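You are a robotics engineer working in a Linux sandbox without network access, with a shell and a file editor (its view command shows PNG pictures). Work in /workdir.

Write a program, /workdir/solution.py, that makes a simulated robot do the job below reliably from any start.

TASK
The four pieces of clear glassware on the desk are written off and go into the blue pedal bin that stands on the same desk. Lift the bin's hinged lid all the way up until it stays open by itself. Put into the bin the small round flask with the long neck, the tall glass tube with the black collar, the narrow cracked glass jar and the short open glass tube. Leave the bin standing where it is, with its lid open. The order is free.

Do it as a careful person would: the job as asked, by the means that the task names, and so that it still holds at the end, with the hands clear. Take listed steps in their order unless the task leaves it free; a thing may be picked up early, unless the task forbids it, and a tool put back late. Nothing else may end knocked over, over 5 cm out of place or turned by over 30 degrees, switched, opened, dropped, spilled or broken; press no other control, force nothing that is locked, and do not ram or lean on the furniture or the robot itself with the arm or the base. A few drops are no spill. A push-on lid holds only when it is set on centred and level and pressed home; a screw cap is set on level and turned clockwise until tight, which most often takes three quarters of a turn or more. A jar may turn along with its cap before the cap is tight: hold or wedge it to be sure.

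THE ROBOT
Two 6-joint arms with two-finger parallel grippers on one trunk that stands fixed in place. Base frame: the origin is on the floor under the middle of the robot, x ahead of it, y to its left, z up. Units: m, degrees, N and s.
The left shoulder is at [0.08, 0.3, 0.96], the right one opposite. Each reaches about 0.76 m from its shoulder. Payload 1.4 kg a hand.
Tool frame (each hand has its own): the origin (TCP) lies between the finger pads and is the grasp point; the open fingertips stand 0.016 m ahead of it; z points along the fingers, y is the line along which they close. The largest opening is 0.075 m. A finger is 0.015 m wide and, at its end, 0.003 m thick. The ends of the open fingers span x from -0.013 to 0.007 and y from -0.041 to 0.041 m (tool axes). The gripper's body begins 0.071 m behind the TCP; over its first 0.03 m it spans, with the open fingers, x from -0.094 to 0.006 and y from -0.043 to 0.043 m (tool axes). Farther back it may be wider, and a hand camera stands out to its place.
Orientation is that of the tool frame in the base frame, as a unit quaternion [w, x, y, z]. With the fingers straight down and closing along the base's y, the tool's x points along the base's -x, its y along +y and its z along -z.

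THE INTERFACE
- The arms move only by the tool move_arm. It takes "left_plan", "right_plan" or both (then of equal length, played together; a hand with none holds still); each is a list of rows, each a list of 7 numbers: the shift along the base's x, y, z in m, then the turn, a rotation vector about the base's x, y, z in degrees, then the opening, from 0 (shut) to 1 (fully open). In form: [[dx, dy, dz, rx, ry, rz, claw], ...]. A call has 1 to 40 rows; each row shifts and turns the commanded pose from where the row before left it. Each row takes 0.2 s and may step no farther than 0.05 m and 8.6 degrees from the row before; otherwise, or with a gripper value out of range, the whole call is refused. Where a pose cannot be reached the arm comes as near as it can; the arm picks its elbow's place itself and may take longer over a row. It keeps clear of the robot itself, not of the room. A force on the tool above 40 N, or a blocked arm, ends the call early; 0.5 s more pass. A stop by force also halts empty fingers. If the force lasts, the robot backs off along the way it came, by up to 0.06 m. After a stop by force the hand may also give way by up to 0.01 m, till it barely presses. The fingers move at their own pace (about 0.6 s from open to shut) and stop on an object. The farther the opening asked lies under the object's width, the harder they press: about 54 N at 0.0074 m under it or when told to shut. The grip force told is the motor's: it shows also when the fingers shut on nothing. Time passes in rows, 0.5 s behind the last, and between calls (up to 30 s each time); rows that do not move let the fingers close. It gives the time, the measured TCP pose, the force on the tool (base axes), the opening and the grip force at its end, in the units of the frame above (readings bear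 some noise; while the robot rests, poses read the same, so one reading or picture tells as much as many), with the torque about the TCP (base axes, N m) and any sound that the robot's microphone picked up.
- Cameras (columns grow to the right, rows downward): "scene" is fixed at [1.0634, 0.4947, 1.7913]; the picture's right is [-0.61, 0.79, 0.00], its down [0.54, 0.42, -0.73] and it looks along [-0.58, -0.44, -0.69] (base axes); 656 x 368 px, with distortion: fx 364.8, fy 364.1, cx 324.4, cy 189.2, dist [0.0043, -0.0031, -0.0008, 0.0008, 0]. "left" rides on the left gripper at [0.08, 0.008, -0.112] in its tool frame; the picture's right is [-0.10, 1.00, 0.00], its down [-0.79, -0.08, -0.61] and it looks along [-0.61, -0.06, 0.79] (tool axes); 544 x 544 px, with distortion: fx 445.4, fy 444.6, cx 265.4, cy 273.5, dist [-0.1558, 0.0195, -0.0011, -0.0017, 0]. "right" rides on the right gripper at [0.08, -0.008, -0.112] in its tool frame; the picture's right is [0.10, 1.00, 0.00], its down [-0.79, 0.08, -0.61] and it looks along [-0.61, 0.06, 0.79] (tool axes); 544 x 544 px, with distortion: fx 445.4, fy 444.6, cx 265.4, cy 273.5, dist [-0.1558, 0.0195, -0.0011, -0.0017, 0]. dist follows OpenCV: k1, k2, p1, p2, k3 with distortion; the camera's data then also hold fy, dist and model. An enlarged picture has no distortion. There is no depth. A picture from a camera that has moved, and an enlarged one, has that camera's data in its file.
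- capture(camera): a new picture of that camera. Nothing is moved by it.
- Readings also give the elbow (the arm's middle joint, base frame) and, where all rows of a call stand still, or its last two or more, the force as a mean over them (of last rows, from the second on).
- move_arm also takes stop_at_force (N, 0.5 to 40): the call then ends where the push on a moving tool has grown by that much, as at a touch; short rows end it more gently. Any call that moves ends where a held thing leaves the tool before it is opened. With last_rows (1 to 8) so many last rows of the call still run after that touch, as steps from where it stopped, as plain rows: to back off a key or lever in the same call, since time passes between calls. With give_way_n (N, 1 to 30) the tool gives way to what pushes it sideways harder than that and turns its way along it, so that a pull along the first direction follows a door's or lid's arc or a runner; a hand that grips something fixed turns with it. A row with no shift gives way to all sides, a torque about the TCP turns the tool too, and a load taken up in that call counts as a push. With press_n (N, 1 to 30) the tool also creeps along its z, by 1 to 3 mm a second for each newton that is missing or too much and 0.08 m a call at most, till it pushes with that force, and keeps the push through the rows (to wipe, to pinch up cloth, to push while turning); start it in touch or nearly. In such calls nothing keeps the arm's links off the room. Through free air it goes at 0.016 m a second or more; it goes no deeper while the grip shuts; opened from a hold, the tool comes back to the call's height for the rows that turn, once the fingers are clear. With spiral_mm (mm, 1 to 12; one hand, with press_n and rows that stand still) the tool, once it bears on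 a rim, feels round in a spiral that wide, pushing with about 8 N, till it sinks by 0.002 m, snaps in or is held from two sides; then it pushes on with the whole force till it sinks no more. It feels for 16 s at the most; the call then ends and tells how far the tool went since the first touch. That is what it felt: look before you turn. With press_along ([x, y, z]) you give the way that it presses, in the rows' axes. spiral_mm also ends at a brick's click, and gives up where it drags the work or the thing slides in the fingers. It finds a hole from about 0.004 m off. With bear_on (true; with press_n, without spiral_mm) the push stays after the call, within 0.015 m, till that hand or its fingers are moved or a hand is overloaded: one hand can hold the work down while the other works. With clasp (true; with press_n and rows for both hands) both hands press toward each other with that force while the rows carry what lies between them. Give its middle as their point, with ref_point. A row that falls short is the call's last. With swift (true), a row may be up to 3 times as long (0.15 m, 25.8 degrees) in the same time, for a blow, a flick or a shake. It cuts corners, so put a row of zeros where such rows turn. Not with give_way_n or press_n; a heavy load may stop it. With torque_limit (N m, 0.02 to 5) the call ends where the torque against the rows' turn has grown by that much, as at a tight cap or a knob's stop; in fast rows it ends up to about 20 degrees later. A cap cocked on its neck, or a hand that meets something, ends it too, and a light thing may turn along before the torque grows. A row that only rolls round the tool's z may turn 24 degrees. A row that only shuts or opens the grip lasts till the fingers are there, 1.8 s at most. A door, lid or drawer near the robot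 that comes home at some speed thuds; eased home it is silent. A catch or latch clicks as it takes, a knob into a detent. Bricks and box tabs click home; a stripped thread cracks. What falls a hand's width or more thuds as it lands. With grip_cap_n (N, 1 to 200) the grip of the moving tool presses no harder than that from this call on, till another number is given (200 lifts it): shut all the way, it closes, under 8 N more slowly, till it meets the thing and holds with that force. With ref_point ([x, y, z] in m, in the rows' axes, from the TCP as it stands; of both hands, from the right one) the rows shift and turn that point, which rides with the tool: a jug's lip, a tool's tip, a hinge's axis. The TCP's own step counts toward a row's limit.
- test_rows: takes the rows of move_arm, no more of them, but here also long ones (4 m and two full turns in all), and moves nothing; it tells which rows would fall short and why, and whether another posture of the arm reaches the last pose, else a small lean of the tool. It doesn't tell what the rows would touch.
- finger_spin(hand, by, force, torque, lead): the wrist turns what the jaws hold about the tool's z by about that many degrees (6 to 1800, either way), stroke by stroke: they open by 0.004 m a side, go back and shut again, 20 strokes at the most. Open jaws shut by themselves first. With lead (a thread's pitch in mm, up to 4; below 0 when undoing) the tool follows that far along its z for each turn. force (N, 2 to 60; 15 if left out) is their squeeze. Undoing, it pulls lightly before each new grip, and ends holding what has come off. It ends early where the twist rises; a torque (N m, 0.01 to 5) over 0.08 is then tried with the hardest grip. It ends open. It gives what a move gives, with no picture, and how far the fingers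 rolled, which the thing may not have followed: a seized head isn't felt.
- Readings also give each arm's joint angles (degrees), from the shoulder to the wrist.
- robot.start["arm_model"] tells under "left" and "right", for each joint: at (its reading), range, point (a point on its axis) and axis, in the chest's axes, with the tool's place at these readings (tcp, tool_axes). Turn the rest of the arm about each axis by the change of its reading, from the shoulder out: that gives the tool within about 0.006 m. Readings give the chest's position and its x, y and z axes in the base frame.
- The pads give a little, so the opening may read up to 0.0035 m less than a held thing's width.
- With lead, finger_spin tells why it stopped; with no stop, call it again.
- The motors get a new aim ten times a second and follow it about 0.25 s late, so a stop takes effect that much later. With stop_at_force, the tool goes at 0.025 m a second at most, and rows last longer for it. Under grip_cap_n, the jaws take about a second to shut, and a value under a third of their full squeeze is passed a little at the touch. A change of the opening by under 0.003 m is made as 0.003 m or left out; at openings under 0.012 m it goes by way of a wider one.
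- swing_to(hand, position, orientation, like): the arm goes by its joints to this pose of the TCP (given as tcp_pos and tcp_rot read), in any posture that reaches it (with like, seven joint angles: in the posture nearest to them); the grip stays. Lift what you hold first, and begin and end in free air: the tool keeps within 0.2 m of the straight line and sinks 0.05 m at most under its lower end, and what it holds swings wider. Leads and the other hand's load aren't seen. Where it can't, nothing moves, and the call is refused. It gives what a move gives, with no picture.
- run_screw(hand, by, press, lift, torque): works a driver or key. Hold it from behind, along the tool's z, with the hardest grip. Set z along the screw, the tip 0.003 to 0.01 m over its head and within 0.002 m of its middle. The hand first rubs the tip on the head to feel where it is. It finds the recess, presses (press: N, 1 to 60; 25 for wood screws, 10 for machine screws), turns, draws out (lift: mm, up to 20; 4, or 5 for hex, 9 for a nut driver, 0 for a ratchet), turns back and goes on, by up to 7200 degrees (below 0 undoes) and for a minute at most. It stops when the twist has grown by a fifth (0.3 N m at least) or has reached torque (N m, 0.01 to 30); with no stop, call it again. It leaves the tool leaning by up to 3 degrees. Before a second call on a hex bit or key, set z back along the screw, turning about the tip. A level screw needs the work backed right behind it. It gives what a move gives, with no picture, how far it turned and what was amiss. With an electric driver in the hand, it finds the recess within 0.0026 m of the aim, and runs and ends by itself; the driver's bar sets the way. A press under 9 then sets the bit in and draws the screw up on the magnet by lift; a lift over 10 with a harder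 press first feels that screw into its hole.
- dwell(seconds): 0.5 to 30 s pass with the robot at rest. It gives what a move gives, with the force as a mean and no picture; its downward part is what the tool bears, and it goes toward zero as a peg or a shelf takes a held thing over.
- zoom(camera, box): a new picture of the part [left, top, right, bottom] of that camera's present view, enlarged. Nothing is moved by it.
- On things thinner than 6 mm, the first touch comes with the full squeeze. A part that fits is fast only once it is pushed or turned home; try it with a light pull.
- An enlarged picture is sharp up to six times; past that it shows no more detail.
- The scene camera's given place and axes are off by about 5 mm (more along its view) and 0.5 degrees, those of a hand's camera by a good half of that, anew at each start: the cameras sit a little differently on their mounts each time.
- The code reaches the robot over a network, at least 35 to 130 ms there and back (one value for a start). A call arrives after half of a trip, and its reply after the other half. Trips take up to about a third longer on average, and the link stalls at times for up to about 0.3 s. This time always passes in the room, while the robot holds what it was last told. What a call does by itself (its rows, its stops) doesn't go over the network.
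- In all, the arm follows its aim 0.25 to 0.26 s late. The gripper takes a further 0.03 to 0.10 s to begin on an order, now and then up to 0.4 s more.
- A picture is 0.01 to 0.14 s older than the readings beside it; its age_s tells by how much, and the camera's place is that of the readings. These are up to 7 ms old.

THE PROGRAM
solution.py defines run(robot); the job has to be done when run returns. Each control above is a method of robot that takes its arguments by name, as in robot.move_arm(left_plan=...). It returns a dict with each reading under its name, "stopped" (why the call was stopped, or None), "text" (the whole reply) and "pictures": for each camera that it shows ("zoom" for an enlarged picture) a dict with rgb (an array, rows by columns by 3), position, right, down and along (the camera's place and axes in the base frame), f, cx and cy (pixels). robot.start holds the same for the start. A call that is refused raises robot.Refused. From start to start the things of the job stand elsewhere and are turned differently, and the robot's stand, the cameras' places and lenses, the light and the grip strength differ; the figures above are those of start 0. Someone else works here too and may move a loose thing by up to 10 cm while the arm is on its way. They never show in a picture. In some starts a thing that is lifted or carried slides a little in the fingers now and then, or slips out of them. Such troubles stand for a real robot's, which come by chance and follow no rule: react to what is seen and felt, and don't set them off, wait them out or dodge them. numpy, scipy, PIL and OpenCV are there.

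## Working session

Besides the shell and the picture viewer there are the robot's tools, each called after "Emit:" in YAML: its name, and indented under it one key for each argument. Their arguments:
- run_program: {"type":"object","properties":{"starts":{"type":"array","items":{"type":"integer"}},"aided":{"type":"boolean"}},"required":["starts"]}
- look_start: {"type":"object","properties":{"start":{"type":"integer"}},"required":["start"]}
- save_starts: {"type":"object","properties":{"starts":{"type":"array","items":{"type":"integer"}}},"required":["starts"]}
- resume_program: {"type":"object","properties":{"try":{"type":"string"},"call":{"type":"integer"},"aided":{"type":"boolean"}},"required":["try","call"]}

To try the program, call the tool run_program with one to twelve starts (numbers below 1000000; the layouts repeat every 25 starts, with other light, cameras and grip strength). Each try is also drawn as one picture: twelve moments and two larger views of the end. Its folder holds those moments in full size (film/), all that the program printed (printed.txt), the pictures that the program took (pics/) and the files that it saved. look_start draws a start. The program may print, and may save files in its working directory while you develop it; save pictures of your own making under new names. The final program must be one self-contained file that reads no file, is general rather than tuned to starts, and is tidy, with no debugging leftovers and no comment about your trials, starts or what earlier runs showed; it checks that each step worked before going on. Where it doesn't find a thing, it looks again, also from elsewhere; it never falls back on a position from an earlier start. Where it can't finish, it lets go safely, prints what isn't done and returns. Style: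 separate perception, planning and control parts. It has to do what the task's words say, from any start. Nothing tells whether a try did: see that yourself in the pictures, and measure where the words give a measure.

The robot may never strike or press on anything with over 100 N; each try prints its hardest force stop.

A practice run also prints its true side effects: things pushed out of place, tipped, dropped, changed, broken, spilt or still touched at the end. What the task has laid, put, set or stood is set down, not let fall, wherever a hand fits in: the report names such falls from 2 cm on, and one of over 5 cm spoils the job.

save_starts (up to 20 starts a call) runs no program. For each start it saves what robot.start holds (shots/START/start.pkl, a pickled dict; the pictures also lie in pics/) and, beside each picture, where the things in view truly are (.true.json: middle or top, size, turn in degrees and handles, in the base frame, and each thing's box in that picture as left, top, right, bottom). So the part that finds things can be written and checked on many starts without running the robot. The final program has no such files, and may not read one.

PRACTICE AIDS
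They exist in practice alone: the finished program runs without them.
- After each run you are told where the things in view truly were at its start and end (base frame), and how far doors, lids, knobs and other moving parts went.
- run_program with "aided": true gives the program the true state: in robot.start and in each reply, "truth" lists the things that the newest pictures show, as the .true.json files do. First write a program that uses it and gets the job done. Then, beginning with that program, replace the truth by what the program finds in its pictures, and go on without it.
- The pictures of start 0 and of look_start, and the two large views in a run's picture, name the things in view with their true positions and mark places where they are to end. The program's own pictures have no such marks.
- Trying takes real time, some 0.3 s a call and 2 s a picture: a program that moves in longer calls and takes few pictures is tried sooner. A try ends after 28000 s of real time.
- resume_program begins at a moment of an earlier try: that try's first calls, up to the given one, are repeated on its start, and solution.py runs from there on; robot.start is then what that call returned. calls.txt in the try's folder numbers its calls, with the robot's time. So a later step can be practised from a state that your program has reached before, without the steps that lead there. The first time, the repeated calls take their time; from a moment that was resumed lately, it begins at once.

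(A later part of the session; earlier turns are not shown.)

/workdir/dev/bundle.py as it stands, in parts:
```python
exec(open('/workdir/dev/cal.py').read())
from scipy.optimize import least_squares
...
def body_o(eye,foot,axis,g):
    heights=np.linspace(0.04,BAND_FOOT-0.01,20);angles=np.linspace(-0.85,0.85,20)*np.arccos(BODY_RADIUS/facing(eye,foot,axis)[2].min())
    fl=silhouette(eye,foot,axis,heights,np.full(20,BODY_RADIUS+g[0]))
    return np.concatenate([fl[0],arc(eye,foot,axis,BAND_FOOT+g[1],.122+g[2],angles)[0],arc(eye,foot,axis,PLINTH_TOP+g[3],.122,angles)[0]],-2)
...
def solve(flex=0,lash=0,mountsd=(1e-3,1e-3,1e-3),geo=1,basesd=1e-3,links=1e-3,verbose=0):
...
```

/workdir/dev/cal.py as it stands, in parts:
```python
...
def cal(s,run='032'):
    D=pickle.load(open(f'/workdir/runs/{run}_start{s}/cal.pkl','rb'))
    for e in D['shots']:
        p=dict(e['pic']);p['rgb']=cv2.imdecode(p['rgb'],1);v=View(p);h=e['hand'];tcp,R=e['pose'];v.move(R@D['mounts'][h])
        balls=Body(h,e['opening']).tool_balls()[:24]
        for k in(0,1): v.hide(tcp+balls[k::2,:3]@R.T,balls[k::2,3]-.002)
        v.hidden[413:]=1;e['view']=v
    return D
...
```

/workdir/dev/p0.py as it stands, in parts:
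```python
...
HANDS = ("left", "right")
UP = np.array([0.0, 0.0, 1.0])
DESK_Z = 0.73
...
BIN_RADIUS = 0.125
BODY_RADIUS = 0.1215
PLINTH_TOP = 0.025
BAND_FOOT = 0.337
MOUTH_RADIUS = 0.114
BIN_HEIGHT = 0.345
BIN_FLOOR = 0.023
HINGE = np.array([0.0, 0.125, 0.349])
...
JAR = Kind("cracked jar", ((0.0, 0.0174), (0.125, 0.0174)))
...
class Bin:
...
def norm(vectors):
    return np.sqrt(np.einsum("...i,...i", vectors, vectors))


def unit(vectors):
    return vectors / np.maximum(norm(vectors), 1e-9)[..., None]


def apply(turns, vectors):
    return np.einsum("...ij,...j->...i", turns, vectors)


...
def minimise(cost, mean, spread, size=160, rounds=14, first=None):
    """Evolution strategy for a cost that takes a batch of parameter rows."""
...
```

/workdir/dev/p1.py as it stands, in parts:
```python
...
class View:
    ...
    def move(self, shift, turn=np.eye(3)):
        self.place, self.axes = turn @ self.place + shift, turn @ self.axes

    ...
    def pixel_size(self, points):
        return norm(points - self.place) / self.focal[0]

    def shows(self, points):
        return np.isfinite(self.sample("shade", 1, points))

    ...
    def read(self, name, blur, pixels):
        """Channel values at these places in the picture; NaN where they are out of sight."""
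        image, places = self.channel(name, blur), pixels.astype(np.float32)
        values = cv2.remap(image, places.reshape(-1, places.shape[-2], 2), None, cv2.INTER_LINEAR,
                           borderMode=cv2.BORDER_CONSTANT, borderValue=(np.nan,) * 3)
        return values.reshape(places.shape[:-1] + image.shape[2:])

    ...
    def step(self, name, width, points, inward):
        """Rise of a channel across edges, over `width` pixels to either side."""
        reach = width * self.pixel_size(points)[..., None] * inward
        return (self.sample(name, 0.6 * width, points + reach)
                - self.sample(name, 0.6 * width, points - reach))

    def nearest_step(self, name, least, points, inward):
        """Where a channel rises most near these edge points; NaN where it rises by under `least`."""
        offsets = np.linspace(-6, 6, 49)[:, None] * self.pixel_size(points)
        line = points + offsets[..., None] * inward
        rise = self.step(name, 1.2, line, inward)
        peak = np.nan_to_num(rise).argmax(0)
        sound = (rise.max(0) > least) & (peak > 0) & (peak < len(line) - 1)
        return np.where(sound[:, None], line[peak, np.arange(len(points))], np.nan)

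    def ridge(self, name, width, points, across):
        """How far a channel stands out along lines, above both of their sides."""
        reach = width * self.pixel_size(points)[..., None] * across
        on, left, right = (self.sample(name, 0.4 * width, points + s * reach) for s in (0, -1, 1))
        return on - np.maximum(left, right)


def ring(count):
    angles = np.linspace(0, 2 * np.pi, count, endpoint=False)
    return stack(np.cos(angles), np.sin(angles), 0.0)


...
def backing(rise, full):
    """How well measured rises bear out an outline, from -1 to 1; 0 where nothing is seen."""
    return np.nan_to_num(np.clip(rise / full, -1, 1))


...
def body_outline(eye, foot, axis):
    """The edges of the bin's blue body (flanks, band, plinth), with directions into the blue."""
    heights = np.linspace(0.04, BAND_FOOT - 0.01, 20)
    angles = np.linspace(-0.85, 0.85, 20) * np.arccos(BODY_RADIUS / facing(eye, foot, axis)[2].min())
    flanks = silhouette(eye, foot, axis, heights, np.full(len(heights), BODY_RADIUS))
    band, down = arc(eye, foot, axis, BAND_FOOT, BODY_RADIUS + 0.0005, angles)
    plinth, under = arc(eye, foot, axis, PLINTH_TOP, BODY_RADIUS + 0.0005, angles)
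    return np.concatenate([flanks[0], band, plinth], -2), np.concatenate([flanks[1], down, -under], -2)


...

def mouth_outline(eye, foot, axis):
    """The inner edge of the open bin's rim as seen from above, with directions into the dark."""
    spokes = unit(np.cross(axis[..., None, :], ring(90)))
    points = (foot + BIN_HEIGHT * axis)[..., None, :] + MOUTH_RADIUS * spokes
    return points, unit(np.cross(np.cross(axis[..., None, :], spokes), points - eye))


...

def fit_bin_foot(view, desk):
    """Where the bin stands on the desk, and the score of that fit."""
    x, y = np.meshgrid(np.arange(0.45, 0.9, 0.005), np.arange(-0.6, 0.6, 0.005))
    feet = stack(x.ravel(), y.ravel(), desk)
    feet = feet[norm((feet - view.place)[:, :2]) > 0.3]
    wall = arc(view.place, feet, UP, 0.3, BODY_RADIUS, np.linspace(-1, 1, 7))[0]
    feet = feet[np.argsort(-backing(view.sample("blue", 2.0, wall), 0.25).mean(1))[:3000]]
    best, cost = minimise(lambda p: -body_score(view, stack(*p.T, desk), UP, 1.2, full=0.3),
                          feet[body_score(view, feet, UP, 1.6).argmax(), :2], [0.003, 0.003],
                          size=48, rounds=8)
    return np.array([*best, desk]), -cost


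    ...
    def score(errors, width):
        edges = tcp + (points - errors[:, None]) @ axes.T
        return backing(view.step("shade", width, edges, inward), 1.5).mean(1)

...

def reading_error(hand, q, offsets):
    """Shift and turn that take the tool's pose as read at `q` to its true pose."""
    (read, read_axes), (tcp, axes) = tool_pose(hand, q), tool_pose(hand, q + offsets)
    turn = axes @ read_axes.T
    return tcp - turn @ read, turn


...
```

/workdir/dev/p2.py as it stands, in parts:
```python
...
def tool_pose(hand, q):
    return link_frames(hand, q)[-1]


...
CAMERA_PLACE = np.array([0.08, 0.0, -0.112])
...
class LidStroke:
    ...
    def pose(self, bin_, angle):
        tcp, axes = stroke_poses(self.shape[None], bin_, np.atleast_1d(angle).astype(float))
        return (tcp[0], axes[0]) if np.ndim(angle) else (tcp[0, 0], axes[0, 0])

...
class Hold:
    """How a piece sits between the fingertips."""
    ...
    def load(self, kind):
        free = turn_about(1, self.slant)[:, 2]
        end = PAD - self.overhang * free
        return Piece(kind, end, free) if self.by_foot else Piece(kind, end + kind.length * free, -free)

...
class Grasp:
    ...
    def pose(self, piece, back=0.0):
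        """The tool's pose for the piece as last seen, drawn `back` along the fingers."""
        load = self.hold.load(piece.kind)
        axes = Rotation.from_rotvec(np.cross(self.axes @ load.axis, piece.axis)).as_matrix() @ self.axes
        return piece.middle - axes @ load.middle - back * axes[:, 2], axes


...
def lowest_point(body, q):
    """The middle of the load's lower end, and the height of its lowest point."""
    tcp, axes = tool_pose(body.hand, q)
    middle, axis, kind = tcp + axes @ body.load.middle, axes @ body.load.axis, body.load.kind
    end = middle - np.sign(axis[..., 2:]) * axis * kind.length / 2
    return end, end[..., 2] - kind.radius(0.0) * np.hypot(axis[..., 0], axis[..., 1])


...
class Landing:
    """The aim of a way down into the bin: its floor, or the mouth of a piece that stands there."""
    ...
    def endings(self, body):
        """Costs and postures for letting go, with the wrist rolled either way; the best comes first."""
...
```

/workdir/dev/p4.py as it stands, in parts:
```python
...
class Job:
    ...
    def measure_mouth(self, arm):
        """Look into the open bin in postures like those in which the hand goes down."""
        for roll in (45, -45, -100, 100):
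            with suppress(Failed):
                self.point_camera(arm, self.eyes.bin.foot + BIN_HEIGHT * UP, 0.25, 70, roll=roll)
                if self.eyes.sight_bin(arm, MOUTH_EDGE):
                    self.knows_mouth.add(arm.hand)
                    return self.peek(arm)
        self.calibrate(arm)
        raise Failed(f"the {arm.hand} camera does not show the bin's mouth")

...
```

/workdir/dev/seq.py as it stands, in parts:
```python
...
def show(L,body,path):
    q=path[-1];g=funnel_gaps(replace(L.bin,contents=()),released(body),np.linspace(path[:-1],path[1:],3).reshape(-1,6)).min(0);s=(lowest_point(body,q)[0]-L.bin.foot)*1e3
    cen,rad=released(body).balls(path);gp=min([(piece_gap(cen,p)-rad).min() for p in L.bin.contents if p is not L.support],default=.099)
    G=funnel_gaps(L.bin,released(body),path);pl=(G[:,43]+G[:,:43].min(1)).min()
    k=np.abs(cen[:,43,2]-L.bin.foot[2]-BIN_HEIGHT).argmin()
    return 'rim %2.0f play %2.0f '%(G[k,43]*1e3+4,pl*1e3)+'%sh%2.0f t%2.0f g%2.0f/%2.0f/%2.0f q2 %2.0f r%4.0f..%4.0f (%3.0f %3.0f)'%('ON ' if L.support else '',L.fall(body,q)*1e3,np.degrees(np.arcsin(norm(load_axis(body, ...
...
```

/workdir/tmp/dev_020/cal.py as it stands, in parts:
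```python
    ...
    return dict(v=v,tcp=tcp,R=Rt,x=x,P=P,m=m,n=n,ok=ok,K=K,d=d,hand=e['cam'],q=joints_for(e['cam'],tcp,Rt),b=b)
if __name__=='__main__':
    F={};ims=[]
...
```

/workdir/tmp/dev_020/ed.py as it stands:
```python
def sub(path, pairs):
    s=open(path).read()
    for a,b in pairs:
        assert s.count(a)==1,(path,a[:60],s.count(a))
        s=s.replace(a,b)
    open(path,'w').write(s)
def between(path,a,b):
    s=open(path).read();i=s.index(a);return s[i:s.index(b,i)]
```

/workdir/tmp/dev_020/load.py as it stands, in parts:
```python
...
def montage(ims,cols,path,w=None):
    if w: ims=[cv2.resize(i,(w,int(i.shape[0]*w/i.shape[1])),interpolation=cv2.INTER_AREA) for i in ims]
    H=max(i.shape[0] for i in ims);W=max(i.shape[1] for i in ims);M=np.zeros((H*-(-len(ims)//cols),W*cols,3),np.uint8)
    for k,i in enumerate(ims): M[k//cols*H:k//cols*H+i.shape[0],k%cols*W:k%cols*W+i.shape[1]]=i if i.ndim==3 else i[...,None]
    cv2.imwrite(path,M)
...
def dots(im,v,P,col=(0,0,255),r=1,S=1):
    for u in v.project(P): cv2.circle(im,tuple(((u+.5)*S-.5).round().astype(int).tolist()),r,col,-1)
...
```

```bash
cd /workdir && ls /tmp/meas* && cat dev/load.py dev/ed.py dev/x.py && ls runs/031_start0/pics | wc -l && grep -n "capture\|zoom" runs/031_start0/calls.txt | wc -l
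```

```text
/tmp/meas0.pkl
/tmp/meas10.pkl
/tmp/meas28.pkl
/tmp/meas29.pkl
import pickle,glob,sys,time,json
exec(open('/workdir/dev/p0.py').read()+open('/workdir/dev/p1.py').read()+open('/workdir/dev/p1b.py').read()+open('/workdir/dev/p2.py').read())
np.set_printoptions(precision=3,suppress=True,linewidth=170)
NAMES={'volumetric flask':FLASK,'viscometer tube':TALL_TUBE,'cracked jar':JAR,'corrosion tube':SHORT_TUBE}
def load(run):
    D=pickle.load(open(f'/workdir/runs/{run}/data.pkl','rb'))
    for e in D['log']: e['pic']['rgb']=cv2.imdecode(e['pic']['rgb'],1)
    T=D['truth'];D['bin']=Bin(np.array([*T['broken glass bin']['centre'][:2],DESK_Z]))
    D['pieces']=[Piece(k,np.array([*T[n]['centre'][:2],DESK_Z])) for n,k in NAMES.items() if n in T]
    return D
def montage(ims,cols,path,w=None):
    if w: ims=[cv2.resize(i,(w,int(i.shape[0]*w/i.shape[1])),interpolation=cv2.INTER_AREA) for i in ims]
    H=max(i.shape[0] for i in ims);W=max(i.shape[1] for i in ims);M=np.zeros((H*-(-len(ims)//cols),W*cols,3),np.uint8)
    for k,i in enumerate(ims): M[k//cols*H:k//cols*H+i.shape[0],k%cols*W:k%cols*W+i.shape[1]]=i if i.ndim==3 else i[...,None]
    cv2.imwrite(path,M)
def bgr(e): return np.ascontiguousarray(e['pic']['rgb'][...,::-1])
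def pose_of(r,h):
    w,x,y,z=r[h+'_tcp_rot'];return np.array(r[h+'_tcp_pos']),Rotation.from_quat([x,y,z,w]).as_matrix()
def hand_view(e,opening=None):
    v=View(e['pic']);h=e['cam'];tcp,R=pose_of(e['reading'],h);balls=Body(h,e['reading'][h+'_opening']).tool_balls()[:2*len(FINGER_BALLS)]
    for k in(0,1): v.hide(tcp+balls[k::2,:3]@R.T,balls[k::2,3])
    return v,joints_for(h,tcp,R)
def mounts(s):
    S=pickle.load(open(f'/workdir/shots/{s}/start.pkl','rb'));return {h:mount_error(View(S['pictures'][h]),*pose_of(S,h),S[h+'_opening']) for h in HANDS}
def hand_view(e,M):
    v=View(e['pic']);h=e['cam'];tcp,R=pose_of(e['reading'],h);v.move(R@M[h]);balls=Body(h,e['reading'][h+'_opening']).tool_balls()[:2*len(FINGER_BALLS)]
    for k in(0,1): v.hide(tcp+balls[k::2,:3]@R.T,balls[k::2,3])
    v.hidden[410:]=1
    return v,joints_for(h,tcp,R)
def calibrated(s):
    D=load(f'015_start{s}');c=Calibration();c.place_bin(D['bin'].foot,.0003);M=mounts(s)
    for e in D['log']:
        if e['tag']=='bin':
            v,q=hand_view(e,M);c.observe(v,e["cam"],q,BODY_EDGE)
    for e in D['log']:
        if e['cam'] in HANDS:
            v,q=hand_view(e,M);v.move(*reading_error(e['cam'],q,c.offsets(e['cam'])));e['view']=v
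    return D
def layout(s):
    t=json.load(open(f'/workdir/shots/{s}/pics/000_scene.true.json'))['things']
    b=[x for x in t if x['name']=='broken glass bin'][0]
    return Bin(np.array([*b['centre'][:2],DESK_Z])),tuple(Piece(NAMES[x['name']],np.array([*x['centre'][:2],DESK_Z])) for x in t if x['name'] in NAMES)
def world_of(b,ps,h): return World(b,ps,arm_rods(Body(other_hand(h)),PARKED))
def views(run):
    L=pickle.load(open(f'/workdir/runs/{run}/log.pkl','rb'))
    for e in L:
        if 'view' in e:
            v=View.__new__(View);v.__dict__=e['view']
            if v.rgb.ndim<3: v.rgb=cv2.imdecode(v.rgb,1)
            v.rgb=v.rgb.astype(np.float32);e['view']=v
    return L
def dots(im,v,P,col=(0,0,255),r=1,S=1):
    for u in v.project(P): cv2.circle(im,tuple(((u+.5)*S-.5).round().astype(int).tolist()),r,col,-1)
def img(v): return np.ascontiguousarray(v.rgb[...,::-1].astype(np.uint8))
def sub(path, pairs):
    s=open(path).read()
    for a,b in pairs:
        assert s.count(a)==1,(path,a[:60],s.count(a))
        s=s.replace(a,b)
    open(path,'w').write(s)
def between(path,a,b):
    s=open(path).read();i=s.index(a);return s[i:s.index(b,i)]


import pickle,time as _t
np.set_printoptions(precision=3,suppress=True,linewidth=170)
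NAMES={FLASK:'volumetric flask',TALL_TUBE:'viscometer tube',JAR:'cracked jar',SHORT_TUBE:'corrosion tube'}
LOG=[];TR={};G={};TM={};MOVES=[]
def mm(v): return (np.asarray(v)*1000).round().astype(int).tolist()
def keep(tag,v,**kw):
    LOG.append(dict(tag=tag,view={**v.__dict__,'channels':{},'rgb':cv2.imencode('.jpg',v.rgb.astype(np.uint8),[1,96])[1]},**kw))
class Spy:
    def __init__(s,r): s.r=r;s.start=r.start;s.n=0;s.Refused=r.Refused
    def __getattr__(s,k):
        def f(**kw):
            t0=_t.time();o=getattr(s.r,k)(**kw);s.n+=1;TM[k]=TM.get(k,0)+_t.time()-t0;G['T']=o.get('time_s',G.get('T'))
            for t in o.get('truth') or (): TR[t['name']]=t
            if o.get('heard'): print('   heard',o['heard'],'call',s.n)
            if 'out of reach' in o.get('text',''): print('   OUT OF REACH call',s.n)
            if o.get('stopped'): print('   STOP',o['stopped'][:90],'call',s.n)
            return o
        return f
def wrap(cls,name,after=None,before=None):
    f=getattr(cls,name)
    def g(self,*a,**k):
        if before: before(self,*a,**k)
        r=f(self,*a,**k)
        if after: after(self,r,*a,**k)
        return r
    setattr(cls,name,g)
def true_mid(kind):
    t=TR.get(NAMES[kind]);return np.array(t['centre']) if t else np.full(3,0.)
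_fp=fit_piece;QUIET=[0]
def fit_piece(view,guess,shifts,tilts,pivot):
    seen,score=_fp(view,guess,shifts,tilts,pivot)
    if not QUIET[0]:
        keep('fit',view,guess=(guess.kind.name,guess.foot,guess.axis),fit=(seen.foot,seen.axis),score=score);L=guess.kind.length
        print('   fit#%d'%(len(LOG)-1),guess.kind.name[:5],'sc %.2f'%score,'moved',mm(seen.at(L)-guess.at(L)),'tilt %.1f'%np.degrees(norm(seen.axis-guess.axis)),'err',mm(seen.middle-true_mid(guess.kind)) if TR else '')
    return seen,score
_fs=find_pieces
def find_pieces(*a):
    q=QUIET[0];QUIET[0]=1;r=_fs(*a);QUIET[0]=q;return r
def _li(s,arm,f=Eyes.look_into_bin):
    QUIET[0]=1;_hv=s.corrected;vs=[]
    s.corrected=lambda v,a:(vs.append(_hv(v,a)),vs[-1])[1]
    try: f(s,arm)
    finally: del s.corrected;QUIET[0]=0
    keep('peek',vs[-1],foot=s.bin.foot,contents=[(p.kind.name,p.foot,p.axis) for p in s.bin.contents])
    print('   peek#%d'%(len(LOG)-1),[(p.kind.name[:2],mm(p.foot-s.bin.floor),int(np.degrees(np.arccos(min(p.axis[2],1)))),mm(p.middle-true_mid(p.kind)) if TR else '') for p in s.bin.contents])
Eyes.look_into_bin=_li
wrap(Calibration,'observe',lambda s,r,v,hand,q,edge:print('   bin',hand[0],edge.channel,r,s.offsets(hand).round(1),mm(s.foot)))
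wrap(Eyes,'watch_bin',lambda s,r:r>.0025 and print('   BIN moved %.1f'%(r*1e3),mm(TR['broken glass bin']['centre'][:2]) if TR else ''))
wrap(Job,'take_in',lambda s,r,v,c:print('   found',[(p.kind.name[:2],round(float(x),2)) for p,x in sorted(c,key=lambda p:-p[1])[:6]],'missing',[k.name[:2] for k in s.missing]))
def _snap():
    j=G['job'];e=j.eyes
    pk=lambda p:p and (p.kind.name,p.foot,p.axis)
    LOG.append(dict(tag='state',call=G['spy'].n,mounts=e.mounts,mean=e.calibration.mean,cov=e.calibration.covariance,scene_foot=e.scene_foot,heading=e.heading,lid=e.lid,pieces=[pk(p) for p in j.pieces.values()],binned={k.name:h for k,h in j.binned.items()},contents=[pk(p) for p in e.contents.values()],knows=set(j.knows_mouth),arms={h:(a.command,a.goal,a.friction,a.sag,a.claw) for h,a in j.arms.items()}))
_nr=next_route
def next_route(w):
    r=_nr(w)
    if r: _snap();print('ROUTE',r.kind.name,r.grasp.hand,r.grasp.hold.slant,r.grasp.hold.overhang,r.spot and r.spot.foot,'call',G['spy'].n,'T %.0f'%G['T'])
    return r
wrap(Eyes,'watch_lid',lambda s,r,*a:print('   watch lid %.0f head %.0f'%(s.lid,s.heading)))
wrap(Job,'push_lid',before=lambda s,arm,b:print('LID',arm.hand,'call',G['spy'].n,'T %.0f'%G['T']))
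wrap(Arm,'slide',lambda s,r,tcp,*a,**k:print('      slide err',mm(s.miss)))
wrap(Arm,'run_through',lambda s,r,aims,step:MOVES.append(dict(hand=s.hand,call=G['spy'].n,aims=aims[[0,len(aims)//2,max(len(aims)-3,0),max(len(aims)-2,0),-1]],read=s.read_joints,goal=s.goal,joints=s.joints,step=step,load=s.load is not None,force=s.reading[s.hand+'_force'])))
wrap(Arm,'set_opening',lambda s,r,o,**k:o==0 and print('   shut',s.opening,s.reading[s.hand+'_grasp_force']))
wrap(Job,'check_load',lambda s,r,arm:print('   load open %.1f'%(arm.opening*1e3),'over %.0f'%(overhang_of(arm.load)*1e3),'slant %.0f'%np.degrees(np.arctan2(-arm.load.axis[0],-arm.load.axis[2]))))
def _low(s,r,path,level):
    j=G['job'];b=j.eyes.bin;g=funnel_gaps(b,released(s.body),s.joints);k=np.argsort(g)[:3];kind=s.load.kind;site=lowest_point(s.body,s.joints)[0]-b.foot;inb=b.covers(site+b.foot);floor=b.floor[2]+DROOP if inb else b.foot[2]
    if TR: s.robot.capture(camera=s.hand)
    print('   LOW',kind.name[:5],'h %d plan %d'%((s.level()-floor)*1e3,(s.level(path[-1])-floor)*1e3),'miss',mm(s.miss),*(('gap',k,mm(g[k]),'site',mm(site[:2]),'q',s.joints.round()) if inb else ()),'F',s.reading[s.hand+'_force'],'err',mm(s.load.moved(*s.pose).middle-true_mid(kind)) if TR else '','tilt %.0f'%np.degrees(np.arccos(abs((s.pose[1]@s.load.axis)[2]))),'call',G['spy'].n)
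wrap(Arm,'lower',_low)
def run(robot):
    G['t0']=_t.time();G['spy']=Spy(robot);G['job']=Job(G['spy'])
    try: G['job'].run()
    finally: pickle.dump(LOG,open('log.pkl','wb'));pickle.dump(MOVES,open('moves.pkl','wb'));print('calls',G['spy'].n,{k:round(v) for k,v in TM.items()},'T %.0f'%G['T'],'cpu %.0f'%_t.process_time(),'t %.0f'%(_t.time()-G['t0']))
170
82
```

```bash
cd /workdir && cat > dev/e.py <<'EOF'
from ed import *
P='dev/p1.py'
sub(P,[(between(P,'    def nearest_step(','    def ridge('),'''    def nearest_peak(self, contrast, least, points, across):
        """Where a contrast is highest near these points of a line; NaN where it stays under `least`."""
        line = points + (np.linspace(-6, 6, 49)[:, None] * self.pixel_size(points))[..., None] * across
        values = contrast(self, line, across)
        peak = np.nan_to_num(values).argmax(0)
        sound = (values.max(0) > least) & (peak > 0) & (peak < len(line) - 1)
        return np.where(sound[:, None], line[peak, np.arange(len(points))], np.nan)

'''),
(between(P,'def mouth_outline(','def fit_bin_foot('),'''def rim_outline(eye, foot, axis, radius=RIM_RADIUS):
    """A circle on the open bin's rim as seen from above, with directions towards the mouth."""
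    spokes = unit(np.cross(axis[..., None, :], ring(90)))
    points = (foot + BIN_HEIGHT * axis)[..., None, :] + radius * spokes
    return points, unit(np.cross(np.cross(axis[..., None, :], spokes), points - eye))


def rim_score(view, foot, axis, width):
    """Agreement of the picture with the thin blue line on the rim, and with the dark mouth in it."""
    line = backing(view.ridge("blue", width + 1, *rim_outline(view.place, foot, axis)), 0.06)
    mouth = backing(view.step("shade", width + 5, *rim_outline(view.place, foot, axis, MOUTH_RADIUS)), 0.6)
    return line.clip(-0.3).mean(-1) + 0.25 * mouth.mean(-1)


Edge = namedtuple("Edge", "outline score contrast least")
BODY_EDGE = Edge(body_outline, body_score, lambda view, *line: view.step("blue", 1.2, *line), 0.05)
RIM_EDGE = Edge(rim_outline, rim_score, lambda view, *line: view.ridge("blue", 3.0, *line), 0.015)


'''),
(open(P).read()[open(P).read().index('def reading_error('):],'''def reading_error(hand, q, offsets, slack=np.zeros(6)):
    """Shift and turn that take a hand camera's pose as read at `q` to its true pose.

    `offsets` are those of the joints' readings; `slack` is the camera's shift and turn on the tool.
    """
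    (read, read_axes), (tcp, axes) = tool_pose(hand, q), tool_pose(hand, q + offsets)
    turn = axes @ Rotation.from_rotvec(slack[..., 3:], degrees=True).as_matrix() @ read_axes.T
    return tcp + apply(axes, slack[..., :3]) - turn @ read, turn


class Calibration:
    """Kalman filter for each arm's joint offsets and camera slack, and for the bin's foot."""
    ARM_DOUBT = (0.7, 0.6, 0.8, 2.0, 1.5, 3.0) + (0.0015, 0.0015, 0.002) + (0.4, 0.4, 0.4)
    ARM_MEAN = (0.0,) * 8 + (-0.002, 0.0, 0.0, 0.0)
    DRIFT = 0.08                # of each offset from one posture to the next
    WOBBLE = 0.0007             # of a whole outline in one picture
    FOOT = np.arange(24, 27)

    def __init__(self):
        self.mean = np.array(2 * self.ARM_MEAN + (0.0, 0.0, DESK_Z))
        self.covariance = np.diag(np.square(2 * self.ARM_DOUBT + (0.0, 0.0, 0.002)))

    @staticmethod
    def states_of(hand):
        return 12 * HANDS.index(hand) + np.arange(12)

    @property
    def foot(self):
        return self.mean[self.FOOT]

    def offsets(self, hand):
        return self.mean[self.states_of(hand)[:6]]

    def slack(self, hand):
        return self.mean[self.states_of(hand)[6:]]

    def place_bin(self, foot, doubt):
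        self.mean[self.FOOT] = foot
        self.covariance[self.FOOT[:2], self.FOOT[:2]] += doubt ** 2

    def observe(self, view, hand, q, edge):
        """Take in a hand camera's uncorrected view of an edge of the bin; False if it does not show."""
        used = np.concatenate([self.states_of(hand), self.FOOT])
        self.covariance[used[:6], used[:6]] += self.DRIFT ** 2
        prior, doubt = self.mean[used], self.covariance[np.ix_(used, used)]
        nudges = np.diag(0.01 * np.sqrt(np.diag(doubt)))

        def bin_as_read(states):
            shift, turn = reading_error(hand, q, states[..., :6], states[..., 6:12])
            back = np.swapaxes(turn, -1, -2)
            return apply(back, states[..., 12:] - shift), back[..., 2]

        root = np.linalg.cholesky(doubt + np.diag(np.square([0.3] * 6 + [0.0] * 6 + [0.003] * 3))).T
        moves = np.hstack(bin_as_read(prior + 0.01 * root)) - np.hstack(bin_as_read(prior))
        root = np.linalg.svd(moves)[0][:, :5].T @ root
        best, lowest = np.zeros(5), 0.0
        for _ in range(3):
            trial = np.zeros(5)
            for width, spread in ((7.0, 1.1), (3.0, 0.25)):
                trial, cost = minimise(lambda z: 0.006 * np.square(z).sum(1)
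                                       - edge.score(view, *bin_as_read(prior + z @ root), width),
                                       trial, np.full(5, spread), size=60, rounds=10, first=500)
            if cost < lowest:
                best, lowest = trial, cost
        state = prior + best @ root
        for _ in range(3):
            points, inward = edge.outline(view.place, *bin_as_read(np.vstack([state, state + nudges])))
            seen = view.nearest_peak(edge.contrast, edge.least, points[0], inward[0])
            misses = np.einsum("...i,...i", seen - points, inward) / view.pixel_size(points)
            found = np.abs(misses[0]) < 4
            slopes = ((misses[0] - misses[1:]) / np.diag(nudges)[:, None]).T[found]
            wobble = self.WOBBLE * slopes[:, 12:]
            noise = np.diag(6 + 6 * misses[0, found] ** 2) + wobble @ wobble.T
            gain = self.covariance[:, used] @ slopes.T @ np.linalg.inv(slopes @ doubt @ slopes.T + noise)
            mean = self.mean + gain @ (misses[0, found] + slopes @ (state - prior))
            state = mean[used]
        self.debug = (np.abs(misses[0]) < 2).sum(), view.shows(points[0]).sum(), lowest, best @ best
        if (np.abs(misses[0]) < 2).sum() < max(15, 0.4 * view.shows(points[0]).sum()):
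            return False
        self.mean, self.covariance = mean, self.covariance - gain @ slopes @ self.covariance[used]
        return True
''')])
sub('dev/p0.py',[('MOUTH_RADIUS = 0.114\n','MOUTH_RADIUS = 0.114\nRIM_RADIUS = 0.12\n'),('BODY_RADIUS = 0.1215','BODY_RADIUS = 0.122'),('BAND_FOOT = 0.337','BAND_FOOT = 0.336')])
s=open(P).read().replace('BODY_RADIUS + 0.0005','BODY_RADIUS');open(P,'w').write(s)
for p in ('dev/p1b.py','dev/p4.py'):
    s=open(p).read().replace('MOUTH_EDGE','RIM_EDGE');open(p,'w').write(s)
EOF
mkdir -p bak/c1 && cp dev/p*.py dev/x.py bak/c1/ && PYTHONPATH=dev python3 dev/e.py && cat > dev/t.py <<'EOF'
exec(open('/workdir/dev/bundle.py').read().replace('BAND_FOOT','0.337').replace('BODY_RADIUS','0.1215'))
p,arms=solve(mountsd=(2,.4,1e-3),basesd=1e-3,verbose=1)
pickle.dump((p,arms),open('/tmp/bundle.pkl','wb'))
EOF
OPENBLAS_NUM_THREADS=1 timeout 550 python3 dev/t.py
```

```text
flex 0 lash 0 mount (2, 0.4, 0.001) base 0.001 rms 1.52 prior 50 geo [ 0.612 -2.085 -0.293 -0.33   0.164 -0.113] flex [ 0.  0.  0. -0. -0. -0.] lash [ 0.  0. -0. -0. -0.  0.]
  0 l [-0.1  0.4 -0.5  0.1 -0.   0.3] [ 1.5 -0.  -4.9 -0.  -0.1 -0.  -0. ] [ 0. -0.  0.  0.  0.] 1.7 2.7 1.1 1.7 0.3 0.6 1.2 2.3 1.8 0.8 1.1 0.8 2.2
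  10 l [0.4 0.3 0.3 0.4 2.1 6.4] [-0.3  0.1 -0.9 -0.5 -0.2  0.1  0. ] [-0.  0. -0.  0.  0.] 4.9 1.1 1.2 1.5 0.9 0.9 1.4 1.0 0.9 1.1 1.4 1.3 1.6
  28 l [-0.1  0.3  0.2  2.7 -1.5  0.3] [ 1.5  0.6  2.1 -0.2 -0.2 -0.1  0. ] [-0.  0. -0. -4.  7.] 2.4 1.1 4.0 2.6 0.9 1.3 0.9 2.0 0.9 0.9 1.0 1.1 1.0
  28 r [-0.3 -0.1  1.  -2.9 -1.9  0.4] [ 0.8  1.9 -0.8 -0.   0.3 -0.  -0. ] [0. 0. 0. 9. 7.] 1.3 1.7 2.0 1.0 1.3 0.4 0.5 1.8 0.6 0.8 1.6 1.1 1.2
  29 l [-0.2 -0.2  0.8 -0.1 -0.6 -1.8] [ 0.8 -0.3 -1.7 -0.6 -0.3 -0.   0. ] [-0.  0. -0.  0.  0.] 2.1 1.1 1.2 1.3 0.9 0.8 0.4 2.4 1.1 1.5 0.9 1.1 1.3
  29 r [ 0.8 -0.1  0.8 -0.4  1.3 -3.6] [-0.2  0.9 -0.5  0.3 -0.3  0.   0. ] [-0. -0. -0.  0. -0.] 1.1 1.4 0.9 2.1 0.6 2.4 0.6 2.0 0.5 0.8 0.5 0.8 3.0
```

```bash
cd /workdir && cat > dev/evalcal.py <<'EOF'
exec(open('/workdir/dev/cal.py').read())
import copy
p,arms=pickle.load(open('/tmp/bundle.pkl','rb'));N=18
def truth(s,h): k=arms.index((s,h));a=p[k*N:k*N+N].copy();return a[:6],np.r_[a[6:9]/1e3,a[9:12]],np.r_[a[16:18],0]/1e3
def err(c,D,s,h,ends,slack):
    off,sl,mv=truth(s,h);out=[]
    for body,q in ends:
        qr=q-off;tcp,R=tool_pose(h,qr);end=lowest_point(body,qr)[0];cam=tcp+R@CAMERA_PLACE;P=np.array([end,cam])
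        a,A=reading_error(h,qr,off,sl);b,B=reading_error(h,qr,c.offsets(h),c.slack(h)*slack)
        out.append((P@B.T+b-c.foot)-(P@A.T+a-D['true']-mv))
    return np.array(out)*1e3
def show(E): return 'z '+' '.join('%3.0f'%z for z in E[:,0,2])+'  xy '+' '.join('%2.0f'%z for z in norm(E[:,1,:2]))
if __name__=='__main__':
  for s in map(int,sys.argv[1:]):
    D=cal(s);c=Calibration();c.place_bin(D['scene'],.012);L=Landing(Bin(D['true'],0,94))
    for e in D['shots']:
        if e['tag']=='body': r=c.observe(e['view'],e['hand'],e['q'],BODY_EDGE);print(s,e['hand'][0],'body',r,c.debug[:2],'%.2f %.0f'%c.debug[2:])
    if s==28: c.place_bin(c.foot,.004)
    for h in HANDS:
        if (s,h) not in arms: continue
        ends=[(b,q) for b in [Hold(48).body(h,JAR)] for _,q in L.endings(b)]
        print(s,h[0],'after body',show(err(c,D,s,h,ends,1)),((c.foot-D['true'])*1e3).round())
        for e in D['shots']:
            if e['hand']==h and e['tag'] in('mouth','peek','down'):
                t=time.time();c1=copy.deepcopy(c);r=c1.observe(e['view'],h,e['q'],RIM_EDGE)
                print('   ',e['tag'].ljust(5),'roll %4d'%e['q'][5],str(r)[0],'%2d/%2d %.2f %2.0f'%c1.debug,show(err(c1,D,s,h,ends,1)),'| no slack',show(err(c1,D,s,h,ends,0)),'%.1fs'%(time.time()-t))
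EOF
export OPENBLAS_NUM_THREADS=1; (python3 dev/evalcal.py 0 28 > /tmp/a.txt 2>&1 &  python3 dev/evalcal.py 10 29 >/tmp/b.txt 2>&1; wait); cat /tmp/a.txt /tmp/b.txt | sed 's/np.int64//g'
```

```text
0 l body True ((34), (38)) -0.40 0
0 l body True ((35), (38)) -0.46 0
0 l body True ((21), (38)) -0.26 0
0 r body True ((29), (37)) -0.40 1
0 r body True ((35), (38)) -0.46 1
0 r body True ((29), (39)) -0.37 1
0 l after body z   0   0  xy  4  4 [5. 4. 0.]
    mouth roll   54 T 24/50 -0.32  3 z   0   0  xy  3  3 | no slack z  -1  -1  xy  4  3 0.6s
    mouth roll  -97 T 22/54 -0.34  1 z  -1  -0  xy  2  2 | no slack z  -2  -1  xy  4  4 0.5s
    mouth roll   -5 F 28/77 -0.46  1 z   0   0  xy  4  4 | no slack z  -1  -1  xy  4  3 0.5s
    mouth roll -106 T 40/61 -0.47  1 z   1   1  xy  3  2 | no slack z  -0  -0  xy  4  3 0.5s
    mouth roll  101 T 50/52 -0.64  1 z  -0  -0  xy  3  3 | no slack z  -1  -1  xy  4  3 0.5s
    mouth roll  -71 T 29/63 -0.40  1 z  -1  -0  xy  2  3 | no slack z  -1  -1  xy  4  4 0.5s
    mouth roll   37 T 29/56 -0.38  3 z   1   1  xy  3  4 | no slack z  -1  -1  xy  4  3 0.5s
    peek  roll  112 T 32/36 -0.44  1 z  -1   0  xy  3  3 | no slack z  -2  -1  xy  3  4 0.5s
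    down  roll  -46 T 15/31 -0.12  1 z  -1  -1  xy  3  4 | no slack z  -2  -2  xy  4  4 0.5s
    down  roll  -43 F  2/33 -0.12  1 z   0   0  xy  4  4 | no slack z  -1  -1  xy  4  3 0.5s
    down  roll  -40 F  3/32 -0.08  1 z   0   0  xy  4  4 | no slack z  -1  -1  xy  4  3 0.5s
    down  roll   60 F  7/23 -0.05  1 z   0   0  xy  4  4 | no slack z  -1  -1  xy  4  3 0.5s
    down  roll   58 F  0/27 -0.06  1 z   0   0  xy  4  4 | no slack z  -1  -1  xy  4  3 0.5s
    down  roll   56 F  1/29 -0.09  1 z   0   0  xy  4  4 | no slack z  -1  -1  xy  4  3 0.5s
    down  roll  -58 F 11/20 -0.09  0 z   0   0  xy  4  4 | no slack z  -1  -1  xy  4  3 0.5s
    down  roll  -57 F 10/25 -0.10  1 z   0   0  xy  4  4 | no slack z  -1  -1  xy  4  3 0.5s
    down  roll  -55 F  5/29 -0.08  1 z   0   0  xy  4  4 | no slack z  -1  -1  xy  4  3 0.5s
    down  roll   58 F  7/16 -0.02  1 z   0   0  xy  4  4 | no slack z  -1  -1  xy  4  3 0.5s
    down  roll   56 F  1/23 -0.07  1 z   0   0  xy  4  4 | no slack z  -1  -1  xy  4  3 0.5s
    down  roll   56 F  0/26 -0.06  1 z   0   0  xy  4  4 | no slack z  -1  -1  xy  4  3 0.4s
28 l body True ((31), (42)) -0.30 6
28 l body True ((34), (36)) -0.44 0
28 l body False ((12), (38)) -0.20 0
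28 r body True ((32), (37)) -0.40 3
28 r body True ((36), (37)) -0.45 2
28 r body True ((31), (38)) -0.37 0
28 l after body z   1   1  xy  3  5 [ 2. 13.  1.]
    mouth roll   52 F 21/53 -0.31  3 z   1   1  xy  3  5 | no slack z   1   0  xy  3  5 0.5s
    mouth roll -101 T 25/58 -0.37  2 z   0  -0  xy  2  2 | no slack z   1  -0  xy  2  3 0.5s
    mouth roll  -13 F 35/90 -0.57  1 z   1   1  xy  3  5 | no slack z   1   0  xy  3  5 0.5s
    mouth roll -107 T 29/62 -0.38  1 z   1   0  xy  1  3 | no slack z   1   0  xy  1  3 0.5s
    mouth roll   97 T 48/52 -0.56  1 z   1   1  xy  2  1 | no slack z   1   0  xy  2  1 0.4s
    mouth roll  -77 F 25/63 -0.39  2 z   1   1  xy  3  5 | no slack z   1   0  xy  3  5 0.5s
    mouth roll   42 F 22/56 -0.34  1 z   1   1  xy  3  5 | no slack z   1   0  xy  3  5 0.4s
    peek  roll  112 T 33/34 -0.40  1 z   1   1  xy  1  1 | no slack z   1   0  xy  2  2 0.5s
    down  roll   67 F  0/22 -0.04  1 z   1   1  xy  3  5 | no slack z   1   0  xy  3  5 0.5s
    down  roll   64 F  1/27 -0.08  1 z   1   1  xy  3  5 | no slack z   1   0  xy  3  5 0.5s
    down  roll   62 F  1/25 -0.07  1 z   1   1  xy  3  5 | no slack z   1   0  xy  3  5 0.5s
    down  roll  -42 F  2/38 -0.07  1 z   1   1  xy  3  5 | no slack z   1   0  xy  3  5 0.5s
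    down  roll  -43 F  5/39 -0.14  1 z   1   1  xy  3  5 | no slack z   1   0  xy  3  5 0.5s
    down  roll  -42 F  0/38 -0.13  1 z   1   1  xy  3  5 | no slack z   1   0  xy  3  5 0.5s
    down  roll  -39 F  0/19 -0.02  1 z   1   1  xy  3  5 | no slack z   1   0  xy  3  5 0.5s
    down  roll  -37 F  8/21 -0.07  2 z   1   1  xy  3  5 | no slack z   1   0  xy  3  5 0.5s
    down  roll  -35 F  1/27 -0.08  1 z   1   1  xy  3  5 | no slack z   1   0  xy  3  5 0.5s
    down  roll   37 F  0/ 0 0.00  0 z   1   1  xy  3  5 | no slack z   1   0  xy  3  5 0.5s
    down  roll   37 F  1/19 -0.05  0 z   1   1  xy  3  5 | no slack z   1   0  xy  3  5 0.5s
    down  roll   36 F  0/21 -0.06  0 z   1   1  xy  3  5 | no slack z   1   0  xy  3  5 0.5s
28 r after body z   1   2  xy  1  3 [ 2. 13.  1.]
    mouth roll   73 T 24/53 -0.32  1 z   2   3  xy  0  4 | no slack z   1   1  xy  2  6 0.5s
    mouth roll  -73 T 44/50 -0.51  0 z   1   2  xy  3  4 | no slack z   0   1  xy  4  5 0.5s
    mouth roll    0 T 44/86 -0.71  0 z   1   2  xy  1  3 | no slack z   0   1  xy  1  4 0.5s
    mouth roll -107 T 42/52 -0.57  0 z   2   2  xy  2  4 | no slack z   0   1  xy  4  5 0.5s
    mouth roll  106 T 49/51 -0.65  0 z   2   2  xy  1  4 | no slack z   1   1  xy  3  6 0.5s
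    mouth roll  -44 T 24/57 -0.40  1 z   1   2  xy  2  4 | no slack z  -0   1  xy  4  5 0.5s
    mouth roll   44 T 33/60 -0.42  1 z   2   2  xy  1  4 | no slack z   0   1  xy  3  6 0.5s
    peek  roll -112 T 27/36 -0.37  1 z   1   2  xy  3  5 | no slack z   0   1  xy  5  6 0.5s
    down  roll  -66 T 21/29 -0.23  1 z   1   1  xy  2  2 | no slack z  -1   0  xy  3  3 0.5s
    down  roll  -64 T 22/30 -0.23  0 z   1   1  xy  2  2 | no slack z  -1  -0  xy  3  3 0.5s
    down  roll  -63 T 18/29 -0.19  0 z   0   0  xy  2  2 | no slack z  -1  -0  xy  2  3 0.5s
    down  roll   68 F  9/28 -0.09  1 z   1   2  xy  1  3 | no slack z   0   1  xy  2  5 0.5s
    down  roll   66 F  3/31 -0.10  0 z   1   2  xy  1  3 | no slack z   0   1  xy  2  5 0.5s
    down  roll   64 F  0/30 -0.09  0 z   1   2  xy  1  3 | no slack z   0   1  xy  2  5 0.5s
    down  roll  -54 F 14/20 -0.18  1 z   1   2  xy  1  3 | no slack z   0   1  xy  2  5 0.5s
    down  roll  -53 T 15/23 -0.16  1 z   0   1  xy  2  3 | no slack z  -1  -0  xy  3  4 0.5s
    down  roll  -52 T 15/24 -0.15  0 z   0   0  xy  2  3 | no slack z  -1  -0  xy  3  3 0.5s
    down  roll   56 F  3/19 -0.06  0 z   1   2  xy  1  3 | no slack z   0   1  xy  2  5 0.5s
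    down  roll   54 F  1/25 -0.07  0 z   1   2  xy  1  3 | no slack z   0   1  xy  2  5 0.4s
    down  roll   53 F  0/27 -0.06  1 z   1   2  xy  1  3 | no slack z   0   1  xy  2  5 0.4s
10 l body True ((29), (40)) -0.31 5
10 l body True ((26), (35)) -0.43 1
10 l body True ((17), (33)) -0.17 7
10 r body True ((36), (41)) -0.45 1
10 r body True ((33), (34)) -0.41 2
10 r body True ((31), (36)) -0.36 0
10 l after body z   6   4  xy  8 12 [ 4. -4.  0.]
    mouth roll   55 F 11/51 -0.28  6 z   6   4  xy  8 12 | no slack z   2   1  xy  6  8 0.5s
    mouth roll  -99 F 17/58 -0.32  9 z   6   4  xy  8 12 | no slack z   2   1  xy  6  8 0.5s
    mouth roll  -10 F 19/90 -0.50  8 z   6   4  xy  8 12 | no slack z   2   1  xy  6  8 0.5s
    mouth roll -113 T 27/60 -0.37  6 z   4   3  xy  6  8 | no slack z   2   1  xy  2  4 0.6s
    mouth roll   98 T 30/52 -0.46 10 z   2   2  xy  3  4 | no slack z  -0  -1  xy  2  1 0.5s
    mouth roll  -81 F 17/62 -0.40  7 z   6   4  xy  8 12 | no slack z   2   1  xy  6  8 0.5s
    mouth roll   41 F 10/55 -0.27  6 z   6   4  xy  8 12 | no slack z   2   1  xy  6  8 0.5s
    peek  roll  105 F  1/34 -0.06  1 z   6   4  xy  8 12 | no slack z   2   1  xy  6  8 0.5s
    down  roll  -34 F  1/38 -0.09  2 z   6   4  xy  8 12 | no slack z   2   1  xy  6  8 0.5s
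    down  roll  -35 F  5/34 -0.11  2 z   6   4  xy  8 12 | no slack z   2   1  xy  6  8 0.5s
    down  roll  -35 F  2/30 -0.09  1 z   6   4  xy  8 12 | no slack z   2   1  xy  6  8 0.5s
    down  roll   23 F  2/34 -0.13  4 z   6   4  xy  8 12 | no slack z   2   1  xy  6  8 0.5s
    down  roll   25 F  0/31 -0.05  3 z   6   4  xy  8 12 | no slack z   2   1  xy  6  8 0.5s
    down  roll   31 F  0/28 -0.07  1 z   6   4  xy  8 12 | no slack z   2   1  xy  6  8 0.5s
    down  roll  -27 F  4/23 -0.06  0 z   6   4  xy  8 12 | no slack z   2   1  xy  6  8 0.5s
    down  roll  -28 F  5/23 -0.08  0 z   6   4  xy  8 12 | no slack z   2   1  xy  6  8 0.5s
    down  roll  -29 F  5/22 -0.07  1 z   6   4  xy  8 12 | no slack z   2   1  xy  6  8 0.5s
    down  roll   30 F  2/17 -0.03  2 z   6   4  xy  8 12 | no slack z   2   1  xy  6  8 0.5s
    down  roll   32 F  0/22 -0.04  2 z   6   4  xy  8 12 | no slack z   2   1  xy  6  8 0.5s
    down  roll   34 F  0/22 -0.05  1 z   6   4  xy  8 12 | no slack z   2   1  xy  6  8 0.5s
29 l body True ((36), (41)) -0.41 1
29 l body True ((35), (35)) -0.44 1
29 l body True ((28), (37)) -0.33 0
29 r body True ((38), (39)) -0.43 2
29 r body True ((36), (38)) -0.45 1
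29 r body True ((32), (39)) -0.36 1
29 l after body z   1   0  xy  4  3 [-1. -2.  0.]
    mouth roll   51 T 23/52 -0.35  2 z   1   1  xy  3  2 | no slack z  -0  -1  xy  4  3 0.5s
    mouth roll -100 T 24/60 -0.37  2 z  -0  -0  xy  3  4 | no slack z  -1  -1  xy  4  4 0.5s
    mouth roll  -14 F 20/82 -0.38  1 z   1   0  xy  4  3 | no slack z  -1  -1  xy  5  3 0.5s
    mouth roll -105 T 38/65 -0.45  0 z   1   1  xy  4  4 | no slack z  -0  -0  xy  4  3 0.5s
    mouth roll  104 T 38/43 -0.47  1 z   1   1  xy  3  2 | no slack z  -1  -1  xy  3  3 0.5s
    mouth roll  -75 T 28/62 -0.45  0 z  -1  -0  xy  3  4 | no slack z  -2  -1  xy  4  4 0.5s
    mouth roll   42 T 22/55 -0.36  2 z   1   1  xy  3  2 | no slack z  -1  -1  xy  4  3 0.5s
    peek  roll  113 T 32/35 -0.43  1 z   1   1  xy  3  3 | no slack z  -1  -0  xy  4  3 0.5s
    down  roll  -43 F  5/33 -0.09  1 z   1   0  xy  4  3 | no slack z  -1  -1  xy  5  3 0.5s
    down  roll  -41 F  2/34 -0.12  1 z   1   0  xy  4  3 | no slack z  -1  -1  xy  5  3 0.5s
    down  roll  -38 F  0/34 -0.10  1 z   1   0  xy  4  3 | no slack z  -1  -1  xy  5  3 0.5s
    down  roll   66 T 18/20 -0.16  0 z   1   1  xy  4  2 | no slack z  -0  -1  xy  4  2 0.5s
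    down  roll   63 F  3/25 -0.07  1 z   1   0  xy  4  3 | no slack z  -1  -1  xy  5  3 0.5s
    down  roll   60 F  1/26 -0.07  1 z   1   0  xy  4  3 | no slack z  -1  -1  xy  5  3 0.5s
    down  roll  -40 F  5/21 -0.05  1 z   1   0  xy  4  3 | no slack z  -1  -1  xy  5  3 0.5s
    down  roll  -38 F  2/23 -0.08  0 z   1   0  xy  4  3 | no slack z  -1  -1  xy  5  3 0.5s
    down  roll  -36 F  0/26 -0.08  1 z   1   0  xy  4  3 | no slack z  -1  -1  xy  5  3 0.5s
    down  roll   34 F  0/ 7 0.00  0 z   1   0  xy  4  3 | no slack z  -1  -1  xy  5  3 0.5s
    down  roll   34 F  0/19 -0.04  0 z   1   0  xy  4  3 | no slack z  -1  -1  xy  5  3 0.5s
    down  roll   34 F  0/24 -0.05  0 z   1   0  xy  4  3 | no slack z  -1  -1  xy  5  3 0.5s
29 r after body z   1   1  xy  1  3 [-1. -2.  0.]
    mouth roll   78 T 22/53 -0.32  1 z   0   1  xy  1  3 | no slack z  -1  -0  xy  2  4 0.5s
    mouth roll  -70 T 45/52 -0.50  0 z   1   1  xy  1  2 | no slack z  -1  -1  xy  2  3 0.5s
    mouth roll    3 T 61/90 -0.79  1 z   1   1  xy  2  0 | no slack z  -0  -0  xy  1  2 0.5s
    mouth roll -103 T 41/52 -0.57  0 z   0   1  xy  2  3 | no slack z  -1  -1  xy  2  3 0.5s
    mouth roll  110 T 49/51 -0.63  1 z  -0   0  xy  0  2 | no slack z  -2  -1  xy  2  3 0.5s
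    mouth roll  -42 T 41/59 -0.43  0 z   1   1  xy  1  2 | no slack z  -1  -1  xy  2  3 0.5s
    mouth roll   49 T 35/61 -0.48  0 z  -0   0  xy  0  2 | no slack z  -1  -1  xy  2  3 0.5s
    peek  roll  115 T 32/33 -0.45  0 z   1   1  xy  1  3 | no slack z  -1  -1  xy  3  3 0.5s
    down  roll  -59 T 19/29 -0.24  0 z   1   1  xy  1  2 | no slack z  -1  -1  xy  2  3 0.5s
    down  roll  -59 T 22/31 -0.24  1 z   1   1  xy  1  2 | no slack z  -1  -1  xy  2  2 0.5s
    down  roll  -59 T 23/32 -0.23  1 z   1   1  xy  1  2 | no slack z  -1  -1  xy  2  2 0.5s
    down  roll   73 F  0/27 -0.06  1 z   1   1  xy  1  3 | no slack z  -1  -0  xy  2  3 0.5s
    down  roll   71 F  2/29 -0.08  0 z   1   1  xy  1  3 | no slack z  -1  -0  xy  2  3 0.5s
    down  roll   69 F  0/29 -0.09  0 z   1   1  xy  1  3 | no slack z  -1  -0  xy  2  3 0.5s
    down  roll  -54 F 14/18 -0.17  1 z   1   1  xy  1  3 | no slack z  -1  -0  xy  2  3 0.5s
    down  roll  -53 T 15/22 -0.16  1 z   1   1  xy  1  2 | no slack z  -1  -1  xy  2  2 0.5s
    down  roll  -52 F 14/24 -0.17  1 z   1   1  xy  1  3 | no slack z  -1  -0  xy  2  3 0.5s
    down  roll   57 F  3/18 -0.04  0 z   1   1  xy  1  3 | no slack z  -1  -0  xy  2  3 0.5s
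    down  roll   56 F  1/22 -0.06  0 z   1   1  xy  1  3 | no slack z  -1  -0  xy  2  3 0.5s
    down  roll   56 F  0/25 -0.05  1 z   1   1  xy  1  3 | no slack z  -1  -0  xy  2  3 0.5s
```

```bash
cd /workdir && cat > dev/t.py <<'EOF'
__name__='x';exec(open('/workdir/dev/evalcal.py').read())
ims=[]
for s,h in ((10,'left'),(28,'left')):
    D=cal(s);c=Calibration();c.place_bin(D['scene'],.012);off,sl,mv=truth(s,h)
    print(D['scene']-D['true'])
    for e in [e for e in D['shots'] if e['tag']=='body' and e['hand']==h][:3]:
        r=c.observe(e['view'],h,e['q'],BODY_EDGE);im=img(e['view'])
        for o,k,f,col in ((off,sl,D['true'],(0,255,0)),(c.offsets(h),c.slack(h),c.foot,(0,0,255))):
            v=copy.copy(e['view']);v.move(*reading_error(h,e['q'],o,k));dots(im,v,body_outline(v.place,f,UP)[0],col)
        print(r,c.debug,c.offsets(h),c.slack(h),c.foot-D['true'])
        ims.append(im[:420])
montage(ims,3,'/tmp/m.png')
EOF
OPENBLAS_NUM_THREADS=1 python3 dev/t.py
```

```text
[-0.001 -0.019  0.   ]
True (np.int64(29), np.int64(40), np.float64(-0.3074300685626127), np.float64(5.453863092563919)) [-0.406 -0.013  0.142  0.872  0.502  5.622] [ 0.    -0.    -0.002  0.003  0.007  0.109] [ 0.011 -0.013  0.   ]
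True (np.int64(26), np.int64(35), np.float64(-0.43050909680929184), np.float64(0.978578059530255)) [-0.506  0.49   0.326  0.036  0.239  5.544] [-0.    -0.    -0.003 -0.031 -0.129  0.104] [ 0.013 -0.012  0.   ]
True (np.int64(17), np.int64(33), np.float64(-0.17040129368389417), np.float64(6.878199072538533)) [-0.452  0.153  0.045  1.16   1.405  5.509] [-0.    -0.001 -0.004 -0.185 -0.238  0.156] [ 0.002 -0.011 -0.001]
[0.019 0.01  0.   ]
True (np.int64(31), np.int64(42), np.float64(-0.3031450234134286), np.float64(6.19450671342861)) [ 0.491  0.482  0.643  1.844 -1.589  0.032] [ 0.     0.    -0.001 -0.074  0.071 -0.01 ] [-0.002  0.006  0.   ]
True (np.int64(34), np.int64(36), np.float64(-0.443603365983106), np.float64(0.1862795211312938)) [ 0.496  0.323  0.468  2.461 -1.602  0.091] [ 0.     0.    -0.001 -0.072  0.076 -0.009] [-0.004  0.007  0.   ]
False (np.int64(12), np.int64(38), np.float64(-0.19946750927099532), np.float64(0.16679378329226321)) [ 0.496  0.323  0.468  2.461 -1.602  0.091] [ 0.     0.    -0.001 -0.072  0.076 -0.009] [-0.004  0.007  0.   ]
```

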